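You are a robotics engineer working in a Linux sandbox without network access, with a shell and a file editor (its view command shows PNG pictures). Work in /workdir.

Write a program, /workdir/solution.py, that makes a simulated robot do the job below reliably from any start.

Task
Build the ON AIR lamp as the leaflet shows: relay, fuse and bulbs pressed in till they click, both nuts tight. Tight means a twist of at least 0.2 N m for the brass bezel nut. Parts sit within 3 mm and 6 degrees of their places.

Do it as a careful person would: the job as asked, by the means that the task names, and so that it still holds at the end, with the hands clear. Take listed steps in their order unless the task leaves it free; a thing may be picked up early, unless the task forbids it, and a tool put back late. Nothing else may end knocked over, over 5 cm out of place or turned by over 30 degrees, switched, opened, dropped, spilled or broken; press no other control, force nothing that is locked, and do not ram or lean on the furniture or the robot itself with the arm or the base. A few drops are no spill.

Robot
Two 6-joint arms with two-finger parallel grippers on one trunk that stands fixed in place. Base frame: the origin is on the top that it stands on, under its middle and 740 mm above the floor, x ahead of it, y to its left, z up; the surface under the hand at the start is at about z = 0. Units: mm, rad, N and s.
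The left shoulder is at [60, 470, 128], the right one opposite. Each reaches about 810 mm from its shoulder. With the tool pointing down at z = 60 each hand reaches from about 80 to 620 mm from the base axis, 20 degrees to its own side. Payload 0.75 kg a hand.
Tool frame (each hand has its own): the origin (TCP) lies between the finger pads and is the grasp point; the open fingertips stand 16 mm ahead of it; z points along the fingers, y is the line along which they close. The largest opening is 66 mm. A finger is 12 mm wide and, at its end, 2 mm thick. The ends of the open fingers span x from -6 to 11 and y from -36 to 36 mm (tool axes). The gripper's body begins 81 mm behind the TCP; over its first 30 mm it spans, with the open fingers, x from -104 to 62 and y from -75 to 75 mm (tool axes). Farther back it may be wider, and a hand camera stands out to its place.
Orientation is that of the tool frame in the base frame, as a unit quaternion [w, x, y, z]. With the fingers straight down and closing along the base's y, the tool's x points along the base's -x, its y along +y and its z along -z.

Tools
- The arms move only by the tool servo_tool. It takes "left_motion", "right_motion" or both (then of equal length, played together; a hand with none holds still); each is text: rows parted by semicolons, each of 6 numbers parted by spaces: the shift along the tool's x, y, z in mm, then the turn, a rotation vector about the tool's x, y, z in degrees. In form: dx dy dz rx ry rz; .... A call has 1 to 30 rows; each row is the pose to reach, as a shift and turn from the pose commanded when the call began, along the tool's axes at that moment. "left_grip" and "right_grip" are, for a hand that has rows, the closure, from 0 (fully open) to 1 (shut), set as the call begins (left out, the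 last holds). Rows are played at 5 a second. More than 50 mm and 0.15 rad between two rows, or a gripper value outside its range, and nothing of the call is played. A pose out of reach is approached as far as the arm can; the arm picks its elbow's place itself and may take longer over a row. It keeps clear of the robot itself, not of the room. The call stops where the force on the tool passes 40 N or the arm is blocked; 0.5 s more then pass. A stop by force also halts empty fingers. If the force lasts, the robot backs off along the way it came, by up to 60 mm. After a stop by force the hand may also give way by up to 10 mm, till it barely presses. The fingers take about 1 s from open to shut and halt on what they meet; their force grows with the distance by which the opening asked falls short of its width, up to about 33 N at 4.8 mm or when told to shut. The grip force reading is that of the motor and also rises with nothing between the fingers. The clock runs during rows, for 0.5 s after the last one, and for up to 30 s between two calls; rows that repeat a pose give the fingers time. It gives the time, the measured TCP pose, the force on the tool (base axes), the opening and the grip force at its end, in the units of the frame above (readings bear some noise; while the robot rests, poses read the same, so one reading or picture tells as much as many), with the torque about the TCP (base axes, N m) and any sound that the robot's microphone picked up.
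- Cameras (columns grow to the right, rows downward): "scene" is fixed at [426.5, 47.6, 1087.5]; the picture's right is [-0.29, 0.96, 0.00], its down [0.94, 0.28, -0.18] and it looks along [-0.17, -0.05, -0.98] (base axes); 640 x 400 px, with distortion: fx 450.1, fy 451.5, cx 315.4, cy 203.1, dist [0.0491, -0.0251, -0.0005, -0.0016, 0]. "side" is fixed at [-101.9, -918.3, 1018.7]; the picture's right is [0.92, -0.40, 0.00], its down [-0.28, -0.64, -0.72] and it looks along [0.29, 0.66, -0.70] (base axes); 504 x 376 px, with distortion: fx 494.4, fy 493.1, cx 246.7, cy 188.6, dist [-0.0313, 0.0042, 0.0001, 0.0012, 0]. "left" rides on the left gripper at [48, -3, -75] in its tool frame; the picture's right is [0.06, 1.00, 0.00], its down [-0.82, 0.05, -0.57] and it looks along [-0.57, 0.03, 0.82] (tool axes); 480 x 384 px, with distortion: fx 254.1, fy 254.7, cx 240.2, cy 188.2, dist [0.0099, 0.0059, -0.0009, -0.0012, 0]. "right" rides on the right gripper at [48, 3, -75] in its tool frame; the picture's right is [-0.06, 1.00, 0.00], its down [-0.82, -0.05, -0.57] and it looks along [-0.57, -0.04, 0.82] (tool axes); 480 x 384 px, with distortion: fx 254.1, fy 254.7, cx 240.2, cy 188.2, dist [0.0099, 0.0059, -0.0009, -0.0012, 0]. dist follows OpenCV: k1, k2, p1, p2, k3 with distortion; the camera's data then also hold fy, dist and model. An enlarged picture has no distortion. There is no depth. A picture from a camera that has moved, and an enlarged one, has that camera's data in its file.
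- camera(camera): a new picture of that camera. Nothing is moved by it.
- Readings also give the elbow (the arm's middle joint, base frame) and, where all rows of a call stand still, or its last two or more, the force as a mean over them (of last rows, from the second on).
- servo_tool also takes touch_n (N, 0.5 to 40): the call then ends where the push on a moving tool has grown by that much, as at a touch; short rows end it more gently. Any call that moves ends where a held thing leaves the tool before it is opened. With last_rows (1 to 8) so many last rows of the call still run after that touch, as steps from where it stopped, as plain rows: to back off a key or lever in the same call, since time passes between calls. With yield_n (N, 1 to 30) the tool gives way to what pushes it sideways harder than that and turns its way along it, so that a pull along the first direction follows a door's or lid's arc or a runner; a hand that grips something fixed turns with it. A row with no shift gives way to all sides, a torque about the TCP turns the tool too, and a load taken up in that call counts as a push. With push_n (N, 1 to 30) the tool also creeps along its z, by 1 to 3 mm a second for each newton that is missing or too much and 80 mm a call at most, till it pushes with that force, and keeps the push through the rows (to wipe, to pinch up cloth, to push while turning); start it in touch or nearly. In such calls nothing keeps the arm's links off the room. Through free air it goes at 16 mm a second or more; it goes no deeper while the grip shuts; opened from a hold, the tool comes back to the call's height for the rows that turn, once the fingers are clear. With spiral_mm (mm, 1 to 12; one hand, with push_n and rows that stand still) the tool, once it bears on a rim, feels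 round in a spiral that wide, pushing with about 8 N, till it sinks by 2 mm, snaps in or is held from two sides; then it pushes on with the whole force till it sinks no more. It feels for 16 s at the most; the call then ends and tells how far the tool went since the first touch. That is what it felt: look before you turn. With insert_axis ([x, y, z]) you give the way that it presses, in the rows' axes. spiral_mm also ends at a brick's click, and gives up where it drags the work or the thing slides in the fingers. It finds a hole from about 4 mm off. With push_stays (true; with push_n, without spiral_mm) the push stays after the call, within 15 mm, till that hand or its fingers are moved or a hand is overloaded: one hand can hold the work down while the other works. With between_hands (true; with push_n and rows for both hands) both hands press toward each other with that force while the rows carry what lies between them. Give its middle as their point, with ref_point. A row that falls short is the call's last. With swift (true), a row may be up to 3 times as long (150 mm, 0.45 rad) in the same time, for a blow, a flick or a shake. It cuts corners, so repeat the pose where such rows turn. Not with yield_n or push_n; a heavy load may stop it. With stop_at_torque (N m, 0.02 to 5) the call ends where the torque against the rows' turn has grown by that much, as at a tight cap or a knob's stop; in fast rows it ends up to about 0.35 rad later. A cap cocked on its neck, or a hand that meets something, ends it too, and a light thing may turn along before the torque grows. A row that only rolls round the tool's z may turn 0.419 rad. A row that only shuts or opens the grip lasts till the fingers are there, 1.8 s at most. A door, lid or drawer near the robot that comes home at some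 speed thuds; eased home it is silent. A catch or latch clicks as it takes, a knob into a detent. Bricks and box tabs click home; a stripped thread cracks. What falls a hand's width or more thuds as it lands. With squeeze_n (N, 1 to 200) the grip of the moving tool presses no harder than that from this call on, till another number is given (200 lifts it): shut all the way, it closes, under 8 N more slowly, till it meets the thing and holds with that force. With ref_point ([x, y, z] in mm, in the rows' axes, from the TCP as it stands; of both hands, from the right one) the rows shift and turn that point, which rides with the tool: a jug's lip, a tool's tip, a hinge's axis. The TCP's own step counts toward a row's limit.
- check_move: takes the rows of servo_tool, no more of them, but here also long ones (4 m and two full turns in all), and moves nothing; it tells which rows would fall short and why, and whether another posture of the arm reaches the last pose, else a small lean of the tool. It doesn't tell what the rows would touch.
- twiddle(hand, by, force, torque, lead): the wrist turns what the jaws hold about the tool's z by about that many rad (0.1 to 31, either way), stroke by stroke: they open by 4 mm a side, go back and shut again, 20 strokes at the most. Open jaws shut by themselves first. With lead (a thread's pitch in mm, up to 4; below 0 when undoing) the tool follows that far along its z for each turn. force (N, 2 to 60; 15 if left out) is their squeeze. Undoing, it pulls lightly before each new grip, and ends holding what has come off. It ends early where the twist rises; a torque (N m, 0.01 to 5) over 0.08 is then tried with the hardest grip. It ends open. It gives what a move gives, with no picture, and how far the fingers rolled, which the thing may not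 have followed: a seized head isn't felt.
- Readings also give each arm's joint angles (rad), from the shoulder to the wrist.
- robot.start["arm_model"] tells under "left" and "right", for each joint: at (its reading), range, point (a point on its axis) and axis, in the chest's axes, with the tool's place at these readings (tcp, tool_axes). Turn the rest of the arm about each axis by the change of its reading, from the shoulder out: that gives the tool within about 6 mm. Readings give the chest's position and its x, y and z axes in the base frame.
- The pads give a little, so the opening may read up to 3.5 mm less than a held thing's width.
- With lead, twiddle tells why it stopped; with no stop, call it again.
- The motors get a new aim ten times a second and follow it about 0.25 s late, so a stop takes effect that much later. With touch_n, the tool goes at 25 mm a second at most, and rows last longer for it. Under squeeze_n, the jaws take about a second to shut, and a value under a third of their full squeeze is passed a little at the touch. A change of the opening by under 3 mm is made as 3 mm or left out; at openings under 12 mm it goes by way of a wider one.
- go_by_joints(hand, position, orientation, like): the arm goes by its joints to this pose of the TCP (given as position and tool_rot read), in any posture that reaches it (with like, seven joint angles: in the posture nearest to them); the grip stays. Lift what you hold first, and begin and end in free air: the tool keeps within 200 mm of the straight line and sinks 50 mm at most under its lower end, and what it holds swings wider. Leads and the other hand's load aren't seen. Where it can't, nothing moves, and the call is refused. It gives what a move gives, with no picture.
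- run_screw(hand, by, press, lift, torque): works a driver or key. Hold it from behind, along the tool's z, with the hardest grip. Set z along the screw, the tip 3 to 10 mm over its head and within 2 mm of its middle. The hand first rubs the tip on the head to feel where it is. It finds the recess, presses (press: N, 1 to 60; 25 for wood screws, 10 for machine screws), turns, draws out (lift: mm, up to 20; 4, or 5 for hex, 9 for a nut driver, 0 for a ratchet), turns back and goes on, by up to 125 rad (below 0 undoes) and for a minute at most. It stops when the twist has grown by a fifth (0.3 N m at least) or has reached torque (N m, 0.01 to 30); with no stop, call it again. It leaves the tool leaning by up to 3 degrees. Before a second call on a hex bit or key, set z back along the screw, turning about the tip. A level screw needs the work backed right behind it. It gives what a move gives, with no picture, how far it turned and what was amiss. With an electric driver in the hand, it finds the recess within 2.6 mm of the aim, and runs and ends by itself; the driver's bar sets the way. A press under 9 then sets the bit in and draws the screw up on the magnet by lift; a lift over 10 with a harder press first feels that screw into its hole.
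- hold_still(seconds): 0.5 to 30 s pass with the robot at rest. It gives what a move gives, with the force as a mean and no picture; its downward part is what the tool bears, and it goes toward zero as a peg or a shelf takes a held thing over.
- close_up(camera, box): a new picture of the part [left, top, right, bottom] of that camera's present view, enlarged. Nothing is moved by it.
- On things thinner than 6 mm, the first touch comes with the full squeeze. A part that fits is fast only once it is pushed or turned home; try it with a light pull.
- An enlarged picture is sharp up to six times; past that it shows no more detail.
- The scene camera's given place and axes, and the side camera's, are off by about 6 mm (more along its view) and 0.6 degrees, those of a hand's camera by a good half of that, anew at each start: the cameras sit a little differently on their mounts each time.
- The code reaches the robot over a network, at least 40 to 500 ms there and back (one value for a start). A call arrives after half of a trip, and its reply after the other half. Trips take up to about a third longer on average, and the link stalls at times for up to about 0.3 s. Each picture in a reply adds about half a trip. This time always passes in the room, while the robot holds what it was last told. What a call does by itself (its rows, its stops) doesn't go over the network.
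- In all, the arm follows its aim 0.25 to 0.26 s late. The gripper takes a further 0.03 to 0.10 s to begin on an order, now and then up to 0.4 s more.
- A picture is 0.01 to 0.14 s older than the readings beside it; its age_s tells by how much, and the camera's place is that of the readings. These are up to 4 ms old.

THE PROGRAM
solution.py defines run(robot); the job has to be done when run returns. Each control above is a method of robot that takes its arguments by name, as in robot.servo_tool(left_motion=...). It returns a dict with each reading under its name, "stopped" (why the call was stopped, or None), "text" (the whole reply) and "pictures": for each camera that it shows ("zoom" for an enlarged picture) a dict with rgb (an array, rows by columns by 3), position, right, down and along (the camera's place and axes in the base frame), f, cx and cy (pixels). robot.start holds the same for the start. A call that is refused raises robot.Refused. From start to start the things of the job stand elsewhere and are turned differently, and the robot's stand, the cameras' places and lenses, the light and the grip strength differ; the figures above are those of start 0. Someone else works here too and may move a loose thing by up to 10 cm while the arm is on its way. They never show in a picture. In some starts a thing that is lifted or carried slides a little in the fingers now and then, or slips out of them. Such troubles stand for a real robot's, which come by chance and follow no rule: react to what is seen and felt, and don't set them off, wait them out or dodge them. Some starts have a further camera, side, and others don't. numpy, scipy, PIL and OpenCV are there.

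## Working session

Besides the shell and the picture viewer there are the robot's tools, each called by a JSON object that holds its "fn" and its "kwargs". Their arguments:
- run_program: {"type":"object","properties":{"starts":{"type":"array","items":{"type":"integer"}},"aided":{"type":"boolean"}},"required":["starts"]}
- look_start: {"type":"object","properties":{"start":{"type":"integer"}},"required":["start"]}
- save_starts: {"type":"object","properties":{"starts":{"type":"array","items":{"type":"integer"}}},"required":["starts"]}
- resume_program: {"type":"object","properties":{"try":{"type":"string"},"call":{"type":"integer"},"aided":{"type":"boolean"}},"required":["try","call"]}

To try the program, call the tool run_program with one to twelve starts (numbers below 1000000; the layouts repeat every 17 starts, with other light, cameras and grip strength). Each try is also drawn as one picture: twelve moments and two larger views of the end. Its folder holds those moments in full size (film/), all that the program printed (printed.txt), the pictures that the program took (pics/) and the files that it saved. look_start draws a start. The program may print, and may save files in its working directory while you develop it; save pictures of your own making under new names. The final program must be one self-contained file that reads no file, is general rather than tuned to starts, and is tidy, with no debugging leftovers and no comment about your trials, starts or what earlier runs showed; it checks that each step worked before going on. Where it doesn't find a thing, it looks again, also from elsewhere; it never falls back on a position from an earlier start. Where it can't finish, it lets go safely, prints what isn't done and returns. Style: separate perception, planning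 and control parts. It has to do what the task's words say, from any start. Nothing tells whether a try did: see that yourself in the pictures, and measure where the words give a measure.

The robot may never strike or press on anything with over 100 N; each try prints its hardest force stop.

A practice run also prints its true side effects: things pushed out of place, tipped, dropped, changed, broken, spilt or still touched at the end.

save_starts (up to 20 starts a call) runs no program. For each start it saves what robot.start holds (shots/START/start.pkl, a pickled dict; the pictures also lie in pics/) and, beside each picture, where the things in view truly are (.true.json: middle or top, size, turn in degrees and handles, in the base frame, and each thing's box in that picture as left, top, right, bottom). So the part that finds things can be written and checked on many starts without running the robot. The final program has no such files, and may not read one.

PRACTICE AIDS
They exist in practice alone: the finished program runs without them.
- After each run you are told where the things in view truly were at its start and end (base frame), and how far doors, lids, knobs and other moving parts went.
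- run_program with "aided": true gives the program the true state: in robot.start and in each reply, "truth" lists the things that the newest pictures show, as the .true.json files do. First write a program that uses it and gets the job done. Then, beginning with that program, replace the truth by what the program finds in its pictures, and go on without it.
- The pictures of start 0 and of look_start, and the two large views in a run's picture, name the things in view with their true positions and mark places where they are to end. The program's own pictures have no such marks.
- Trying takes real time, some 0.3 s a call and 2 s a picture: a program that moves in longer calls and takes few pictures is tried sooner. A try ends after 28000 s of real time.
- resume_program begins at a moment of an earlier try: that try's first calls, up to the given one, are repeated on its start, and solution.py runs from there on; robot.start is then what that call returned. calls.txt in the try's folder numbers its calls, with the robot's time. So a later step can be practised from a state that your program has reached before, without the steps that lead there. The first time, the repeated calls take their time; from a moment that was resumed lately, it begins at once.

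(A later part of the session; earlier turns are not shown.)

```bash
cd /workdir; cat src/a_geom.py src/c_kit.py
```

```text
import contextlib
import functools
import itertools

import cv2
import numpy as np
from scipy.spatial import ConvexHull
from scipy.spatial.transform import Rotation

# ======================================================================================
# Geometry: poses are 4 x 4 matrices, lengths in mm, angles in degrees unless noted.
# ======================================================================================

UP = np.array([0.0, 0.0, 1.0])


def unit(v):
    return v / np.maximum(np.linalg.norm(v, axis=-1, keepdims=True), 1e-12)


def pose(position=(0, 0, 0), rotation=None):
    T = np.eye(4)
    T[:3, 3] = position
    if rotation is not None:
        T[:3, :3] = rotation
    return T


def shift(x=0.0, y=0.0, z=0.0):
    return pose((x, y, z))


def turn(x=0.0, y=0.0, z=0.0):
    """The pose that turns by a rotation vector."""
    return pose(rotation=Rotation.from_rotvec([x, y, z], degrees=True).as_matrix())


def from_vector(v):
    """Three shifts and a rotation vector as a pose."""
    return shift(*v[:3]) @ turn(*v[3:6])


def to_vector(T):
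    return np.r_[T[:3, 3], Rotation.from_matrix(T[:3, :3]).as_rotvec(degrees=True)]


def inverse(T):
    return pose(-T[:3, :3].T @ T[:3, 3], T[:3, :3].T)


def apply(T, points):
    return np.asarray(points, float) @ T[:3, :3].T + T[:3, 3]


def moved(T, v):
    """T shifted and turned about its own origin by a six-vector in the outer axes."""
    return pose(T[:3, 3] + v[:3], turn(*v[3:6])[:3, :3] @ T[:3, :3])


def difference(goal, T):
    """The six-vector with which moved() takes T to goal."""
    return np.r_[goal[:3, 3] - T[:3, 3], to_vector(goal @ inverse(T))[3:]]


def frame(position, z_axis, y_hint):
    """The pose with this z axis whose y axis is nearest to the hint."""
    z = unit(np.asarray(z_axis, float))
    x = unit(np.cross(y_hint, z))
    return pose(position, np.stack([x, np.cross(z, x), z], 1))


def angle_between(a, b):
    return float(np.degrees(np.arccos(np.clip(unit(a) @ unit(b), -1, 1))))


def heading(v):
    return float(np.degrees(np.arctan2(v[1], v[0])))


def level(T):
    """A pose without its height and its tilt."""
    return shift(*T[:2, 3]) @ turn(z=heading(T[:3, 0]))


def ring(radius, z, centre=(0, 0), sides=24):
    a = np.arange(sides) * 2 * np.pi / sides
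    return np.stack([centre[0] + radius * np.cos(a), centre[1] + radius * np.sin(a), np.full(sides, z)], 1)


def rectangle(half_x, half_y, z, centre=(0, 0)):
    return np.array([[centre[0] + i * half_x, centre[1] + j * half_y, z]
                     for i, j in ((1, 1), (-1, 1), (-1, -1), (1, -1))], float)


SHARP, SMOOTH, INNER = 0, 1, 2  # An edge shows always, only on the outline, or only within it.


class Shape:
    """A rigid thing as convex solids and the edges that a camera can see on them."""

    def __init__(self):
        self.corners, self.planes, self._edges = [], [], []

    def solid(self, corners):
        corners = np.asarray(corners, float)
        self.corners.append(corners)
        self.planes.append(np.unique(ConvexHull(corners).equations.round(6), axis=0))
        return self

    def edge(self, a, b, normal_1, normal_2, style=SHARP):
        """An edge between two faces."""
        self._edges.append(np.r_[a, b, normal_1, normal_2, style])
        return self

    def mark(self, outline, normal=UP):
        """A closed line on a face: the rim of a hole, or a print."""
        for a, b in zip(outline, np.roll(outline, -1, 0)):
            self.edge(a, b, normal, normal)
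        return self

    def stack(self, outlines, upright=SHARP, ends=SHARP):
        """A convex solid through level outlines, listed from the bottom up."""
        self.solid(np.vstack(outlines))
        following = [np.roll(o, -1, 0) for o in outlines]
        sides = [unit(np.cross(following[k] - outlines[k], outlines[k + 1] - outlines[k]))
                 for k in range(len(outlines) - 1)]
        faces = [np.tile(-UP, (len(outlines[0]), 1))] + sides + [np.tile(UP, (len(outlines[0]), 1))]
        for k, outline in enumerate(outlines):
            for i, corner in enumerate(outline):
                self.edge(corner, following[k][i], faces[k][i], faces[k + 1][i], SMOOTH if 0 < k < len(sides) else ends)
                if k < len(sides):
                    self.edge(corner, outlines[k + 1][i], sides[k][i - 1], sides[k][i], upright)
        return self

    def rounded(self, half_x, half_y, z0, z1, radius):
        """A box with rounded edges."""
        def outline(z, r):
            corners = rectangle(half_x - radius, half_y - radius, z)
            return np.vstack([corner + np.roll(ring(r, 0, sides=8), -2 * k, 0)[:3] for k, corner in enumerate(corners)])
        steps = ((0, 0.05), (0.3, 0.7), (1, 1))
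        self.stack([outline(z0 + radius * rise, radius * share) for rise, share in steps]
                   + [outline(z1 - radius * rise, radius * share) for rise, share in steps[::-1]], SMOOTH, SMOOTH)
        inset = 0.28 * radius
        for edge in Shape().box(half_x - inset, half_y - inset, z0 + inset, z1 - inset).edges:
            step = radius * unit(edge[3:6] - edge[:3])
            self.edge(edge[:3] + step, edge[3:6] - step, edge[6:9], edge[9:12], INNER)
        return self

    def box(self, half_x, half_y, z0, z1, centre=(0, 0)):
        return self.stack([rectangle(half_x, half_y, z, centre) for z in (z0, z1)])

    def lathe(self, profile, centre=(0, 0), sides=24):
        """A solid of revolution through (radius, z) pairs."""
        return self.stack([ring(r, z, centre, sides) for r, z in profile], SMOOTH)

    def block(self, xs, ys, zs):
        """A solid without visible edges, between these bounds."""
        return self.solid(list(itertools.product(xs, ys, zs)))

    def edges(self):
        return np.array(self._edges)

    def cloud(self):
        """Points along the creases of the solids, for collision tests."""
        points = []
        for corners in self.corners:
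            hull = ConvexHull(corners)
            points.append(corners[hull.vertices])
            for face, others in enumerate(hull.neighbors):
                for k, other in enumerate(others):
                    if face < other and hull.equations[face, :3] @ hull.equations[other, :3] < 0.9:
                        a, b = corners[np.delete(hull.simplices[face], k)]
                        count = int(min(np.linalg.norm(b - a) / 3, 10 + np.linalg.norm(b - a) / 12))
                        points.append(np.linspace(a, b, count + 2)[1:-1])
        return np.vstack(points)

    def hides(self, eye, points):
        """Which points lie behind this shape, seen from the eye (all in its own frame)."""
        hidden = np.zeros(len(points), bool)
        rays = points - eye
        end = 1 - 0.4 / np.maximum(np.linalg.norm(rays, axis=1), 1e-6)
        for planes in self.planes:
            start = planes[:, :3] @ eye + planes[:, 3] + 0.03
            slope = rays @ planes[:, :3].T
            slope[np.abs(slope) < 1e-9] = 1e-9
            t = -start / slope
            enter = np.where(slope < 0, t, 0).max(1)
            hidden |= enter < np.minimum(np.where(slope > 0, t, 1).min(1), end)
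        return hidden

    def clearance(self, points):
        """Lower bound of each point's distance from this shape; negative inside."""
        return np.min([(points @ p[:, :3].T + p[:, 3]).max(1) for p in self.planes], axis=0)


# ======================================================================================
# The kit. The world frame lies on the table under the middle of the lamp's base: x points
# away from the reader of the letters, y along the lamp toward the O, z up.
# ======================================================================================

MAT_TOP, BASE_TOP, STUD_TOP, HOLDER_TOP = 10.0, 26.0, 92.0, 24.0
MAT_CENTRE, MAT_HALF = (85.0, 0.0), (160.0, 400.0)
STUDS = (158.0, -158.0)
CELLS = (120.0, 72.0, 24.0, -24.0, -72.0, -120.0)
LETTER_CELLS = {"O": 120.0, "N": 72.0, "A": -24.0, "I": -72.0, "R": -120.0}
RELAY_SOCKET, FUSE_SOCKET = (12.0, 24.0), (-14.0, 24.0)
HOLDERS = [(185.0, side * y) for side in (1, -1) for y in (260.0, 310.0, 360.0)]
RELAY_HOLDER = (120.0, 235.0)
RAILS = ((203.0, 96.0), (203.0, -96.0))


def make_board():
    """The mat with its holders and rails."""
    board = Shape().mark(rectangle(*MAT_HALF, MAT_TOP, MAT_CENTRE))
    for centre in HOLDERS:
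        board.box(17, 17, MAT_TOP, HOLDER_TOP, centre).mark(ring(5.6, HOLDER_TOP, centre))
    board.box(17, 17, MAT_TOP, HOLDER_TOP, RELAY_HOLDER)
    for centre in RAILS:
        board.solid(np.vstack([rectangle(35, 4, z, centre) for z in (MAT_TOP, MAT_TOP + 8)]))
    return board


def make_base():
    base = Shape().box(40, 175, MAT_TOP, BASE_TOP)
    for y in LETTER_CELLS.values():
        base.mark(ring(8.1, BASE_TOP + 0.1, (0, y))).mark(ring(4.95, BASE_TOP + 0.1, (0, y)))
    base.mark(ring(4.5, BASE_TOP, FUSE_SOCKET)).mark(rectangle(5.2, 7.2, BASE_TOP, RELAY_SOCKET))
    for y in STUDS:
        base.lathe([(2.8, BASE_TOP), (2.9, STUD_TOP - 1), (2.0, STUD_TOP)], (0, y), sides=12)
    return base


def make_grid():
    grid = Shape().box(29, 146, 0, 40)
    for y in CELLS:
        grid.mark(rectangle(25, 22, 40, (0, y)))
    for y in STUDS:
        grid.box(14, 12, 0, 43, (0, y)).mark(ring(3.65, 43, (0, y)))
    return grid


def make_bezel():
    bezel = Shape().box(29, 172, 0, 8)
    for y in LETTER_CELLS.values():
        bezel.mark(rectangle(22.4, 20.4, 8, (0, y)))
    for y in STUDS:
        bezel.mark(ring(3.7, 8, (0, y)))
    return bezel


# The letters as strokes through (up, right) points on the lens's face.
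STROKES = {
    "O": [[(13, -3.9), (13, 3.9), (7.8, 9.1), (-7.8, 9.1), (-13, 3.9), (-13, -3.9), (-7.8, -9.1), (7.8, -9.1),
           (13, -3.9)]],
    "N": [[(-13, -9.1), (13, -9.1), (-13, 9.1), (13, 9.1)]],
    "A": [[(-12.6, -10.2), (13, 0), (-12.6, 10.2)], [(-4.7, -6), (-4.7, 6)]],
    "I": [[(13, 0), (-13, 0)]],
    "R": [[(-13, -7.7), (13, -7.7), (13, 3.9), (9.1, 8.6), (3.4, 8.6), (-0.4, 3.9), (-0.4, -7.7)],
          [(-0.4, 1.5), (-13, 9.1)]]}
FACE_SCALE, FACE_HALF = 10, 17
FLANGE_BOTTOM, FLANGE_TOP, LENS_TOP, LETTER_TOP = 6.5, 9.4, 20.5, 22.0


def letter_mask(letter):
    """The letter as a picture; rows run along the lens's x, columns along its y."""
    mask = np.zeros((2 * FACE_HALF * FACE_SCALE + 1,) * 2, np.uint8)
    for stroke in STROKES[letter]:
        points = np.array(stroke, float) * (1, -1)
            along = unit(b - a)
            across = 2.35 * along[::-1] * (1, -1)
            a, b = a - 2.1 * along, b + 2.1 * along
            corners = (np.array([a + across, b + across, b - across, a - across]) + FACE_HALF) * FACE_SCALE
            cv2.fillConvexPoly(mask, np.round(corners[:, ::-1]).astype(np.int32), 1)
    return mask


def make_lens(letter=None):
    lens = Shape().box(24.3, 20.7, 0, FLANGE_BOTTOM).box(27.4, 23.4, FLANGE_BOTTOM, FLANGE_TOP)
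    lens.box(20.8, 18.6, FLANGE_TOP, LENS_TOP)
    if letter:
        for contour in cv2.findContours(letter_mask(letter), cv2.RETR_LIST, cv2.CHAIN_APPROX_NONE)[0]:
            outline = cv2.approxPolyDP(contour, 5, True)[:, 0, ::-1] / FACE_SCALE - FACE_HALF
            lens.mark(np.c_[outline, np.full(len(outline), LETTER_TOP)])
    return lens


def make_bulb():
    bulb = Shape().lathe([(4.6, 0), (4.6, 8)]).lathe([(7, 8), (7, 16)])
    return bulb.lathe([(7, 16), (9.05, 21.1), (9.05, 31), (7.3, 35.5), (3.6, 38.1), (0.5, 38.7)])


def make_fuse():
    return Shape().lathe([(3.5, 0), (4.25, 0.8), (4.25, 8.7)]).lathe([(7.05, 8.7), (7.05, 27.7), (6, 28.8)])


def make_relay():
    return Shape().rounded(4.7, 6.9, 0, 10, 0.8).rounded(8.5, 11, 9, 35, 1.2)


def make_nut():
    return Shape().lathe([(6.3, 0), (6.3, 4)]).lathe([(12.6, 4), (12.6, 13)]).mark(ring(3.25, 13))


class Kind:
    """A kind of part. Its frame lies at the end that goes in first, with z up when it is fitted."""

    def __init__(self, name, shape, count, middle, colours=(), rests=(), period=360.0):
        """middle is the height of its body's middle; rests are (turn, that middle's height, odds) as it may lie."""
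        self.name, self.shape, self.count, self.middle = name, shape, count, middle
        self.colours, self.rests, self.period = colours, rests, period
        self.height = max(corners[:, 2].max() for corners in shape.corners)


BOARD = Kind("board", make_board(), 1, 20.0)
BASE = Kind("base", make_base(), 1, 20.0, period=180.0)
GRID = Kind("grid", make_grid(), 1, 20.0, (), [(turn(), 20, 1)], 180.0)
BEZEL = Kind("bezel", make_bezel(), 1, 4.0, (), [(turn(), 4, 1)])
BULB = Kind("bulb", make_bulb(), 5, 26.5, ("white",), [(turn(y=90), 9, 1), (turn(), 28, 0.85)], 0.0)
FUSE = Kind("fuse", make_fuse(), 1, 19.0, ("orange",),
            [(turn(y=90), 7, 1), (turn(), 19, 0.85), (turn(y=180), 10, 0.85)], 0.0)
RELAY = Kind("relay", make_relay(), 1, 22.0, ("blue",),
             [(turn(y=90), 8.5, 1), (turn(x=90), 11, 1), (turn(), 22, 0.85), (turn(y=180), 13, 0.9)], 180.0)
NUT = Kind("nut", make_nut(), 2, 8.5, ("brass", "white"),
           [(turn(), 8.5, 1), (turn(y=180), 4.5, 0.95), (turn(y=80), 11, 0.9), (turn(y=40), 8, 0.9)], 0.0)
LENS = Kind("lens", make_lens(), 5, 15.0, ("red",), [(turn(), 15, 1)], 180.0)
LETTERED = {letter: make_lens(letter) for letter in STROKES}
LETTER_MASKS = {letter: letter_mask(letter) for letter in STROKES}
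PINS, PARTS, FRAMES = (RELAY, FUSE, BULB), (LENS, RELAY, FUSE, NUT, BULB), (BASE, GRID, BEZEL)


class Seat:
    """Where a part belongs: a pose on the base or, for a lens, on the grid.

    The part begins to enter at the height entry over that pose, and it stays there by itself from the height safe.
    """

    def __init__(self, kind, place, entry, safe, letter=None):
        self.kind, self.T, self.entry, self.safe, self.letter = kind, shift(*place), entry, safe, letter
        self.carrier = GRID if kind is LENS else BASE

    def __str__(self):
        return f"{self.kind.name} {self.letter}" if self.letter else self.kind.name


# The leaflet's steps. Within one the order is free; inner places come first, as they are harder to reach.
STEPS = [[Seat(RELAY, (*RELAY_SOCKET, BASE_TOP - 9), 9, 6), Seat(FUSE, (*FUSE_SOCKET, BASE_TOP - 8.7), 8.7, 5)],
         [Seat(BULB, (0, LETTER_CELLS[letter], BASE_TOP - 8), 8, 4.5) for letter in "ANIOR"],
         [Seat(GRID, (0, 0, BASE_TOP), STUD_TOP - BASE_TOP, 4)],
         [Seat(LENS, (0, LETTER_CELLS[letter], 40 - FLANGE_BOTTOM), FLANGE_BOTTOM, 4, letter) for letter in "ANIOR"],
         [Seat(BEZEL, (0, 0, BASE_TOP + 43), STUD_TOP - BASE_TOP - 43, 4)],
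         [Seat(NUT, (0, y, BASE_TOP + 51), STUD_TOP - BASE_TOP - 51, 10) for y in STUDS]]
THREAD = 6.0  # A nut slides down its stud to this height over its seat.


def ground(point, things=()):
    """The height of the table, the mat or the highest of these frames under a point."""
    z = MAT_TOP if (np.abs(np.asarray(point[:2]) - MAT_CENTRE) < MAT_HALF).all() else 0.0
    for thing in things:
        corner = thing.shape.corners[0].max(0)
        if thing.kind in FRAMES and (np.abs(apply(inverse(thing.T), point)[:2]) < corner[:2]).all():
            z = max(z, thing.T[2, 3] + corner[2])
    return z
```

```bash
cd /workdir; cat src/g_plan.py
```

```text
# ======================================================================================
# Planning, part 1: the hand, the room around it, and ways through that room.
# ======================================================================================

WIDEST, FINGERTIP, PAD_MIDDLE = 66.0, 16.3, 2.0
DOWN = turn(y=180)
FINGER = ((FINGERTIP, -3, 8, 2.8), (0, -6, 12.5, 8.7), (-46, -12, 28, 22), (-82, -15, 28, 22))  # z, x, x, thickness
PALM = (Shape().block((-18, 30), (-76, 76), (-108, -79)).block((25, 64), (-26, 26), (-112, -69))
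        .block((-124, -30), (-26, 26), (-146, -96)).block((-38, 38), (-42, 42), (-235, -108)))
FLOOR = Shape().block((-400, 500), (-900, 900), (-50, 0)).block(
    *[(c - h, c + h) for c, h in zip(MAT_CENTRE, MAT_HALF)], (-10, MAT_TOP))
LEAFLET = Shape().solid([(x, y, z) for y in (-218, 218) for x, z in ((257, 0), (407, 262), (430, 0))])


@functools.lru_cache(None)
def fingers(opening, grown=0.0):
    """Both fingers at an opening, as a kind of thing in the tool frame."""
    shape = Shape()
    for side in (1, -1):
        shape.solid([(x, side * (opening / 2 + y), z + grown) for z, x0, x1, thickness in FINGER
                     for x in (x0 - grown, x1 + grown) for y in (-grown, thickness + grown)])
    return Kind("fingers", shape, 1, 0.0)


class Room:
    """Obstacles, given as (shape, pose) pairs."""

    def __init__(self, placed):
        self.planes, bounds = [], []
        for shape, T in placed:
            for corners, planes in zip(shape.corners, shape.planes):
                normals = planes[:, :3] @ T[:3, :3].T
                self.planes.append((normals.T, planes[:, 3] - normals @ T[:3, 3]))
                bounds.append([apply(T, corners).min(0), apply(T, corners).max(0)])
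        self.low, self.high = np.array(bounds).transpose(1, 0, 2)
        self.points = np.vstack([apply(T, shape.cloud) for shape, T in placed])

    def clearance(self, shape, T, enough=10.0):
        """The least distance between a shape at this pose and the obstacles, if it is under enough."""
        points, least = apply(T, shape.cloud), enough
        low, high = points.min(0) - enough, points.max(0) + enough
        close = np.flatnonzero(((self.low < high) & (self.high > low)).all(1))
        for k in close:
            inside = points[((points > self.low[k] - enough) & (points < self.high[k] + enough)).all(1)]
            if len(inside):
                least = min(least, (inside @ self.planes[k][0] + self.planes[k][1]).max(1).min())
        if len(close) and least > 0:
            inside = self.points[((self.points > low) & (self.points < high)).all(1)]
            if len(inside):
                least = min(least, shape.clearance(apply(inverse(T), inside)).min())
        return least


GROUND = Room([(FLOOR, np.eye(4))])


def posture(arm, T):
    """The joint angles for a tool pose and a cost for how awkward they are; infinite if out of reach."""
    q = arm.calibration.joints(T)
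    if q is None or (np.abs(q - arm.chain.limits.mean(1)) > np.diff(arm.chain.limits)[:, 0] / 2 - 0.07).any():
        return None, np.inf
    stretch = np.linalg.norm(T[:3, 3] - arm.chain.lengths[2] * T[:3, 2] - arm.shoulder)
    roll, bend, twist = np.degrees(np.abs(q[3:]))
    if stretch > 588 or bend < 14 or roll > 140:
        return None, np.inf
    return q, (max(stretch - 500, 0) / 90) ** 2 + (max(35 - bend, 0) / 25) ** 2 + 0.3 * (roll / 90) ** 2 \
        + 0.2 * (twist / 170) ** 4


class Space:
    """Where the hands may go among these things and heaps of cloth."""

    def __init__(self, arms, things, heaps):
        self.arms, self.things, self.heaps = arms, things, heaps
        self.cloth = [Room([(heap, np.eye(4))]) for heap in heaps]
        robot = Shape().lathe([(60, 0), (60, 900)], arms[0].calibration.base[:2, 3], sides=12)
        for arm in arms:
            robot.lathe([(108, 0), (108, 210)], arm.shoulder[:2], sides=16)
        self.room = Room([(thing.shape, thing.T) for thing in things] + [(LEAFLET, np.eye(4)), (robot, np.eye(4))])

    def hand_cost(self, T, opening):
        """A cost for the palm's nearness to things, and for any part of the hand brushing cloth."""
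        clearance = min(self.room.clearance(PALM, T, 16), GROUND.clearance(PALM, T, 16))
        brush = sum(12 - room.clearance(shape, T, 12) for room in self.cloth
                    for shape in (PALM, fingers(round(opening)).shape))
        return np.inf if clearance < 5 else (16 - clearance) / 25 + brush / 14

    def free(self, T, opening, held=None, margin=5.0):
        """Whether the hand, and a part held at a pose in the tool frame, keep clear of everything."""
        bodies = [(fingers(round(opening)).shape, T), (PALM, T)] + ([(held.shape, T @ held.T)] if held else [])
        return all(room.clearance(shape, at, margin) >= margin
                   for shape, at in bodies for room in [GROUND, self.room] + self.cloth)

    def raised(self, arm, T, height):
        """Joint angles with the tool that much higher, and drawn in or out as far as its reach needs."""
        inward = unit((arm.shoulder - T[:3, 3]) * (1, 1, 0))
        for pull in (0, 15, 30, -30, 60, -60, 100):
            q, _ = posture(arm, shift(*(height * UP + pull * inward)) @ T)
            if q is not None:
                return [q]
        return []

    def way(self, arm, q, held=None):
        """Joint angles through which the arm gets to q without touching anything, or None."""
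        start, goal = arm.tool, arm.calibration.tool(q)
        least = [next((m for m in (20.0, 10.0, 4.0, 1.0) if self.free(T, arm.width, held, m + 1)), -20.0)
                 for T in (start, goal)]
        folded = [np.r_[end[0], np.radians([-5, 75, 0, 95]), end[5]] for end in (arm.q, q)]
        ways = [[]] + [self.raised(arm, start, max(z - start[2, 3], 0)) + via
                       + self.raised(arm, goal, max(z - goal[2, 3], 0))
                       for z, via in ((110, []), (150, []), (200, []), (260, []), (200, [np.mean(folded, 0)]),
                                      (200, folded), (280, folded))]
        for wanted, way in itertools.product((12.0, 6.0, 2.0), ways):
            stops = [arm.q] + way + [q]
            if all(self.free(T, arm.width, held, min([wanted] + [
                    max(m, 0.25 * np.linalg.norm(difference(T, end)[:3]) + min(m, 0))
                    for m, end in zip(least, (start, goal))]))
                   for a, b in zip(stops, stops[1:]) for T in poses_between(arm, a, b)):
                return way + [q]
        return None

    def way_to_view(self, arm, target, distance, cost_of_view):
        """The way to joint angles at which the hand's camera looks at a point, or None.

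        cost_of_view takes the camera's pose and the joint angles.
        """
        seat, options = arm.calibration.seat(), []
        for yaw, lean in itertools.product(range(0, 360, 20), (-35, -15, 0, 15)):
            camera = turn(z=yaw) @ turn(y=180 + lean) @ pose(rotation=seat[:3, :3])
            camera[:3, 3] = target - distance * camera[:3, 2]
            q, cost = posture(arm, camera @ inverse(seat))
            if q is not None:
                line = target - np.outer((20, 40, 60, 80), camera[:3, 2])
                veiled = sum(np.maximum(15 - heap.clearance(line), 0).sum() for heap in self.heaps)
                options.append((cost + cost_of_view(camera, q) + veiled / 12, q, camera))
        for _, q, camera in sorted(options, key=lambda option: option[0]):
            T, rim = camera @ inverse(seat), ring(8, 0, sides=4) + target
            blocked = any(thing.shape.hides(apply(inverse(thing.T), camera[:3, 3]), apply(inverse(thing.T), rim)).sum() > 2
                          for thing in self.things if thing.shape.clearance(apply(inverse(thing.T), [target]))[0] > 1)
            if not blocked and self.free(T, WIDEST, margin=12):
                way = self.way(arm, q)
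                if way:
                    return way
        return None


def view_cost(arm, earlier, slant, leeway):
    """A cost for camera poses: near this slant, well apart from earlier views, and not far for the arm."""
    def cost(camera, q):
        apart = min([angle_between(camera[:3, 2], view.T[:3, 2]) for view in earlier] + [50])
        return (50 - apart) / 10 + ((angle_between(camera[:3, 2], -UP) - slant) / leeway) ** 2 \
            + 0.15 * np.abs(q - arm.q).sum()
    return cost


def poses_between(arm, a, b):
    """Tool poses, about a finger's width apart, as the joints turn evenly from a to b."""
    count = int(np.abs(b - a) @ (500, 500, 400, 200, 200, 120) / 30) + 1
    return (arm.calibration.tool(a + (b - a) * k / count) for k in range(1, count + 1))


# ======================================================================================
# Planning, part 2: how to hold a part, and in which legs to bring it to its place.
# ======================================================================================

class Hold:
    """A way to hold a part: the tool's pose in the part's frame, and the width between the pads."""

    def __init__(self, G, width, lean, cost):
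        self.G, self.width, self.lean, self.cost = G, width, lean, cost


def side_holds(width, spins, half, low, high, floor, heights, leans, centre=0.0):
    """Holds on two opposite faces, or lines, that span +- half across the part and low to high along it.

    The fingertips stay above floor. Each inner list is one hold at ever smaller depths in the fingers.
    """
    face = np.array(list(itertools.product(np.linspace(-1, 1, 13) * min(half, 12), [0], np.linspace(low, high, 21))))
    tips = [(x, 0, FINGERTIP) for x in FINGER[0][1:3]]
    for spin, height, lean, flip in itertools.product(spins, heights, leans, (0, 180)):
        depths, middle = [], PAD_MIDDLE if lean or half else 0.0
        for depth in (0, 4, 7, 9, 10.5, 12, 13.5, 15):
            G = shift(z=height) @ turn(y=180 + lean) @ turn(z=flip) @ shift(-middle, 0, -depth)
            x, _, z = apply(inverse(G), face).T
            touch = np.c_[x, z][(z < FINGERTIP - 0.5) & (z > -8) & (np.abs(x - PAD_MIDDLE) < 5 + 0.2 * (FINGERTIP - z))]
            spread = np.sqrt(touch.var(0).sum()) if len(touch) > 3 else 0.0
            if apply(G, tips)[:, 2].min() >= floor and spread > 1.2:
                depths.append(Hold(shift(y=centre) @ turn(z=spin) @ G, width, lean, 2.5 / spread + 0.02 * depth))
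        yield sorted(depths, key=lambda hold: hold.cost)


def end_holds(length):
    """Holds on the two ends of a part that lies too close to something for any other."""
    for spin, side in itertools.product((0, 90), (90, -90)):
        yield [Hold(shift(z=length / 2) @ turn(z=spin) @ turn(x=side) @ shift(-PAD_MIDDLE, 0, -depth), length, 180, 2.5)
               for depth in (9, 11)]


PIN_LEANS = (0, 20, 35, 45, 55, 65, 90, 115)
HOLDS = {BULB: [*side_holds(18.1, [0], 0, 21, 31, 10, (24, 26.5, 29), PIN_LEANS), *end_holds(38.7)],
         FUSE: [*side_holds(14.1, [0], 0, 9.5, 27.5, 10.5, (17, 20, 23), PIN_LEANS), *end_holds(28.8)],
         RELAY: [*side_holds(21.6, [0], 8, 9.5, 34.5, 11, (22, 26), PIN_LEANS),
                 *side_holds(16.6, [90], 10.5, 9.5, 34.5, 11, (22, 26), PIN_LEANS), *end_holds(34.8)],
         NUT: [*side_holds(25.2, [0], 0, 4.5, 12.5, 2.4, (8.5,), (0, 20, 35, 50)),
               *side_holds(25.2, [0], 0, 4.5, 12.5, -9, (8.5,), (70, 90, 130))],
         LENS: [*side_holds(41.6, [90, 270], 18, 10, 20.5, 10.6, (16,), (0, 12, 25)),
                *side_holds(37.2, [0, 180], 20, 10, 20.5, 10.6, (16,), (0, 12, 25))],
         GRID: [*side_holds(58, [90, 270], 146, 0, 40, 12, (30,), (0, 12, 25))],
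         BEZEL: [*side_holds(58, [90, 270], 172, 0, 8, 0.5, (4.5,), (0, 12, 25), centre=4.0)]}


def alike(part, T):
    """The poses in which a part looks just as it does at T."""
    if not part.kind.period:
        level = np.cross(UP, T[:3, 2])
        T = frame(T[:3, 3], T[:3, 2], level if np.linalg.norm(level) > 0.1 else (0, 1, 0))
    period = 360.0 if part.letter in ("A", "R") else part.kind.period or 15.0
    return [T @ SPINS[int(spin)] for spin in np.arange(0, 360, period)]


SPINS = {spin: turn(z=spin) for spin in range(0, 360, 15)}


class Stance:
    """An arm with a hold on a part that is at a pose."""

    def __init__(self, arm, hold, T, gap, cost):
        self.arm, self.hold, self.T, self.gap, self.cost = arm, hold, T, gap, cost

    @property
    def tool(self):
        return self.T @ self.hold.G

    @property
    def manner(self):
        return self.arm.name, self.hold.width, round(self.hold.lean / 25)

    @property
    def opening(self):
        return min(self.hold.width + 2 * self.gap, WIDEST)


class Planner(Space):
    """Plans for one part among the other things."""

    def __init__(self, arms, things, heaps, part):
        super().__init__(arms, [thing for thing in things if thing is not part], heaps)
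        self.part = part

    def stance(self, arm, hold, poses, gaps):
        """The best stance with this hold on the part at one of these poses, or None."""
        options = []
        for T in poses:
            tool = T @ hold.G
            tilt, slope = np.degrees([np.arccos(np.clip(-tool[2, 2], -1, 1)), np.arcsin(min(abs(tool[2, 1]), 1))])
            if tilt < 68 and slope < 33 and GROUND.clearance(fingers(round(hold.width)).shape, tool, 2) > 0.7:
                options.append((posture(arm, tool)[1] + 0.5 * (tilt / 62) ** 4 + (slope / 18) ** 2, T, tool))
        best = None
        for cost, T, tool in sorted(options, key=lambda option: option[0]):
            if not cost < (best.cost if best else np.inf):
                break
            for gap, toll in gaps:
                shape = fingers(round(min(hold.width + 2 * gap, WIDEST))).shape
                clearance = min(self.room.clearance(shape, shift(*lift * way_out(tool)) @ tool, 3) for lift in (0, 8))
                if clearance > min(0.3 * gap, 1.5) and GROUND.clearance(shape, tool, 2) > 0.5:
                    total = cost + toll + 0.1 * (3 - clearance) + self.hand_cost(tool, hold.width + 2 * gap)
                    if total < (best.cost if best else np.inf) and posture(arm, shift(z=26) @ tool)[0] is not None:
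                        best = Stance(arm, hold, T, gap, total)
                    break
        return best

    def take(self, arm, hold, T):
        return self.stance(arm, hold, alike(self.part, T), ((7, 0.0), (4, 0.15), (2.5, 0.5), (1.5, 1.2)))

    def put(self, arm, hold, T):
        return self.stance(arm, hold, alike(self.part, T), ((7, 0.0), (4, 0.1), (2.5, 0.3)))

    def upright(self, point, tip, opening, at_work):
        """An arm, the one at work if that will do, and its pose straight down with a tip of the tool at a point."""
        options = []
        for arm, yaw in itertools.product(self.arms, range(0, 360, 15)):
            tool = shift(*point) @ turn(z=yaw) @ DOWN @ shift(*-np.asarray(tip))
            q, cost = posture(arm, tool)
            if q is not None and self.free(tool, opening, margin=1.0):
                options.append((cost + 0.7 * (arm is not at_work) + 0.1 * abs(q[5] - arm.q[5]), arm, tool))
        return min(options, key=lambda option: option[0])[1:] if options else None

    def takes(self, T):
        """For each kind of hold, the deepest stance in which the part can be taken at T; the best first."""
        found = [next(filter(None, (self.take(arm, hold, T) for hold in depths)), None)
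                 for arm in self.arms if np.linalg.norm(T[:3, 3] - arm.shoulder) < 760
                 for depths in HOLDS[self.part.kind]]
        found = list(filter(None, found))
        for take in found:
            take.cost += 0.7 * self.part.tried.count(take.manner)
        return sorted(found, key=lambda take: take.cost + take.hold.cost)

    def leg(self, takes, put, bound=np.inf):
        """The best (cost, take, put) under a bound; put(take) gives the stance at the goal."""
        best = (bound, None, None)
        for take in takes:
            if take.cost + take.hold.cost >= best[0]:
                break
            end = put(take)
            if end and take.cost + take.hold.cost + end.cost < best[0]:
                best = (take.cost + take.hold.cost + end.cost, take, end)
        return best

    def stopovers(self, first, goal, shunned=()):
        """For the handiest free spots well off the shunned points, the poses in which an arm may lay the part down."""
        part, spots, plot, yaws = self.part, [], self.part.shape, [0]
        if part.kind in PARTS:
            radius = np.linalg.norm(part.shape.cloud - (0, 0, part.kind.middle), axis=1).max()
            plot, yaws = Shape().lathe([(radius, 1), (radius, 20)], sides=8), range(0, 360, 30)

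        def strain(arm, point, easy=430):
            return (max(np.linalg.norm((point - arm.shoulder)[:2]) - easy, 0) / 100) ** 2
        for x, y in itertools.product((-125, -30, 20, 75, 110, 145), range(-360, 361, 30)):
            spot = np.array([x, y, ground((x, y))])
            if all(room.clearance(plot, shift(*spot) @ shift(z=0.5), 14) >= 14 for room in [self.room] + self.cloth) \
                    and all(plot.clearance(np.array([point - spot]))[0] > 60 for point in shunned):
                onward = min(strain(arm, spot) + strain(arm, goal[:3, 3], 520) for arm in self.arms)
                spots.append((strain(first, spot) + onward + np.linalg.norm(spot - part.middle) / 1000
                              + 0.5 * (spot[2] == 0), tuple(spot)))
        for _, spot in sorted(spots)[:6]:
            yield [shift(*spot) @ shift(z=height) @ turn(z=yaw) @ rest @ shift(z=-part.kind.middle)
                   for rest, height, odds in part.kind.rests if odds == 1
                   for yaw in yaws if part.kind.period or not yaw or abs(rest[2, 2]) < 0.5]

    def aside(self, shunned):
        """A leg, as (take, put), that lays the part down well off these points; or None."""
        takes = self.takes(self.part.T)[:12]
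        for poses in self.stopovers(takes[0].arm, self.part.T, shunned) if takes else ():
            legs = [self.leg(takes, lambda take: self.put(take.arm, take.hold, T)) for T in poses]
            _, take, put = min(legs, key=lambda leg: leg[0])
            if take:
                return take, put
        return None

    def plan(self, goal):
        """The next leg toward the goal as (take, put, whether that is the goal), or None."""
        ends = {}

        def put(take):
            key = (take.arm, take.hold)
            if key not in ends:
                fits = take.hold.lean <= (50 if self.part.kind is NUT else 70)
                ends[key] = self.put(take.arm, take.hold, goal) if fits else None
            return ends[key]
        takes = self.takes(self.part.T)
        cost, take, end = self.leg(takes, put)
        best, fallback = (cost, take, end, True), None
        for poses in self.stopovers(takes[0].arm, goal) if takes and cost > 5 and self.part.kind in PARTS else ():
            for T in poses:
                first = self.leg(takes[:12], lambda take: self.put(take.arm, take.hold, T), best[0] - 2)
                if first[1]:
                    fallback = fallback or first
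                    second = self.leg(self.takes(T), put, best[0] - first[0] - 1)
                    if second[1]:
                        best = (first[0] + second[0] + 1, first[1], first[2], False)
                    if best[0] < 6:
                        break
            if not best[3]:
                break
        if not best[1] and fallback:
            best = fallback + (False,)
        self.cost = best[0]  # DEV
        return best[1:] if best[1] else None


def way_out(tool):
    """The direction nearest to straight up in which the open fingers slide off a part."""
    return unit(UP - tool[2, 1] * tool[:3, 1])
```

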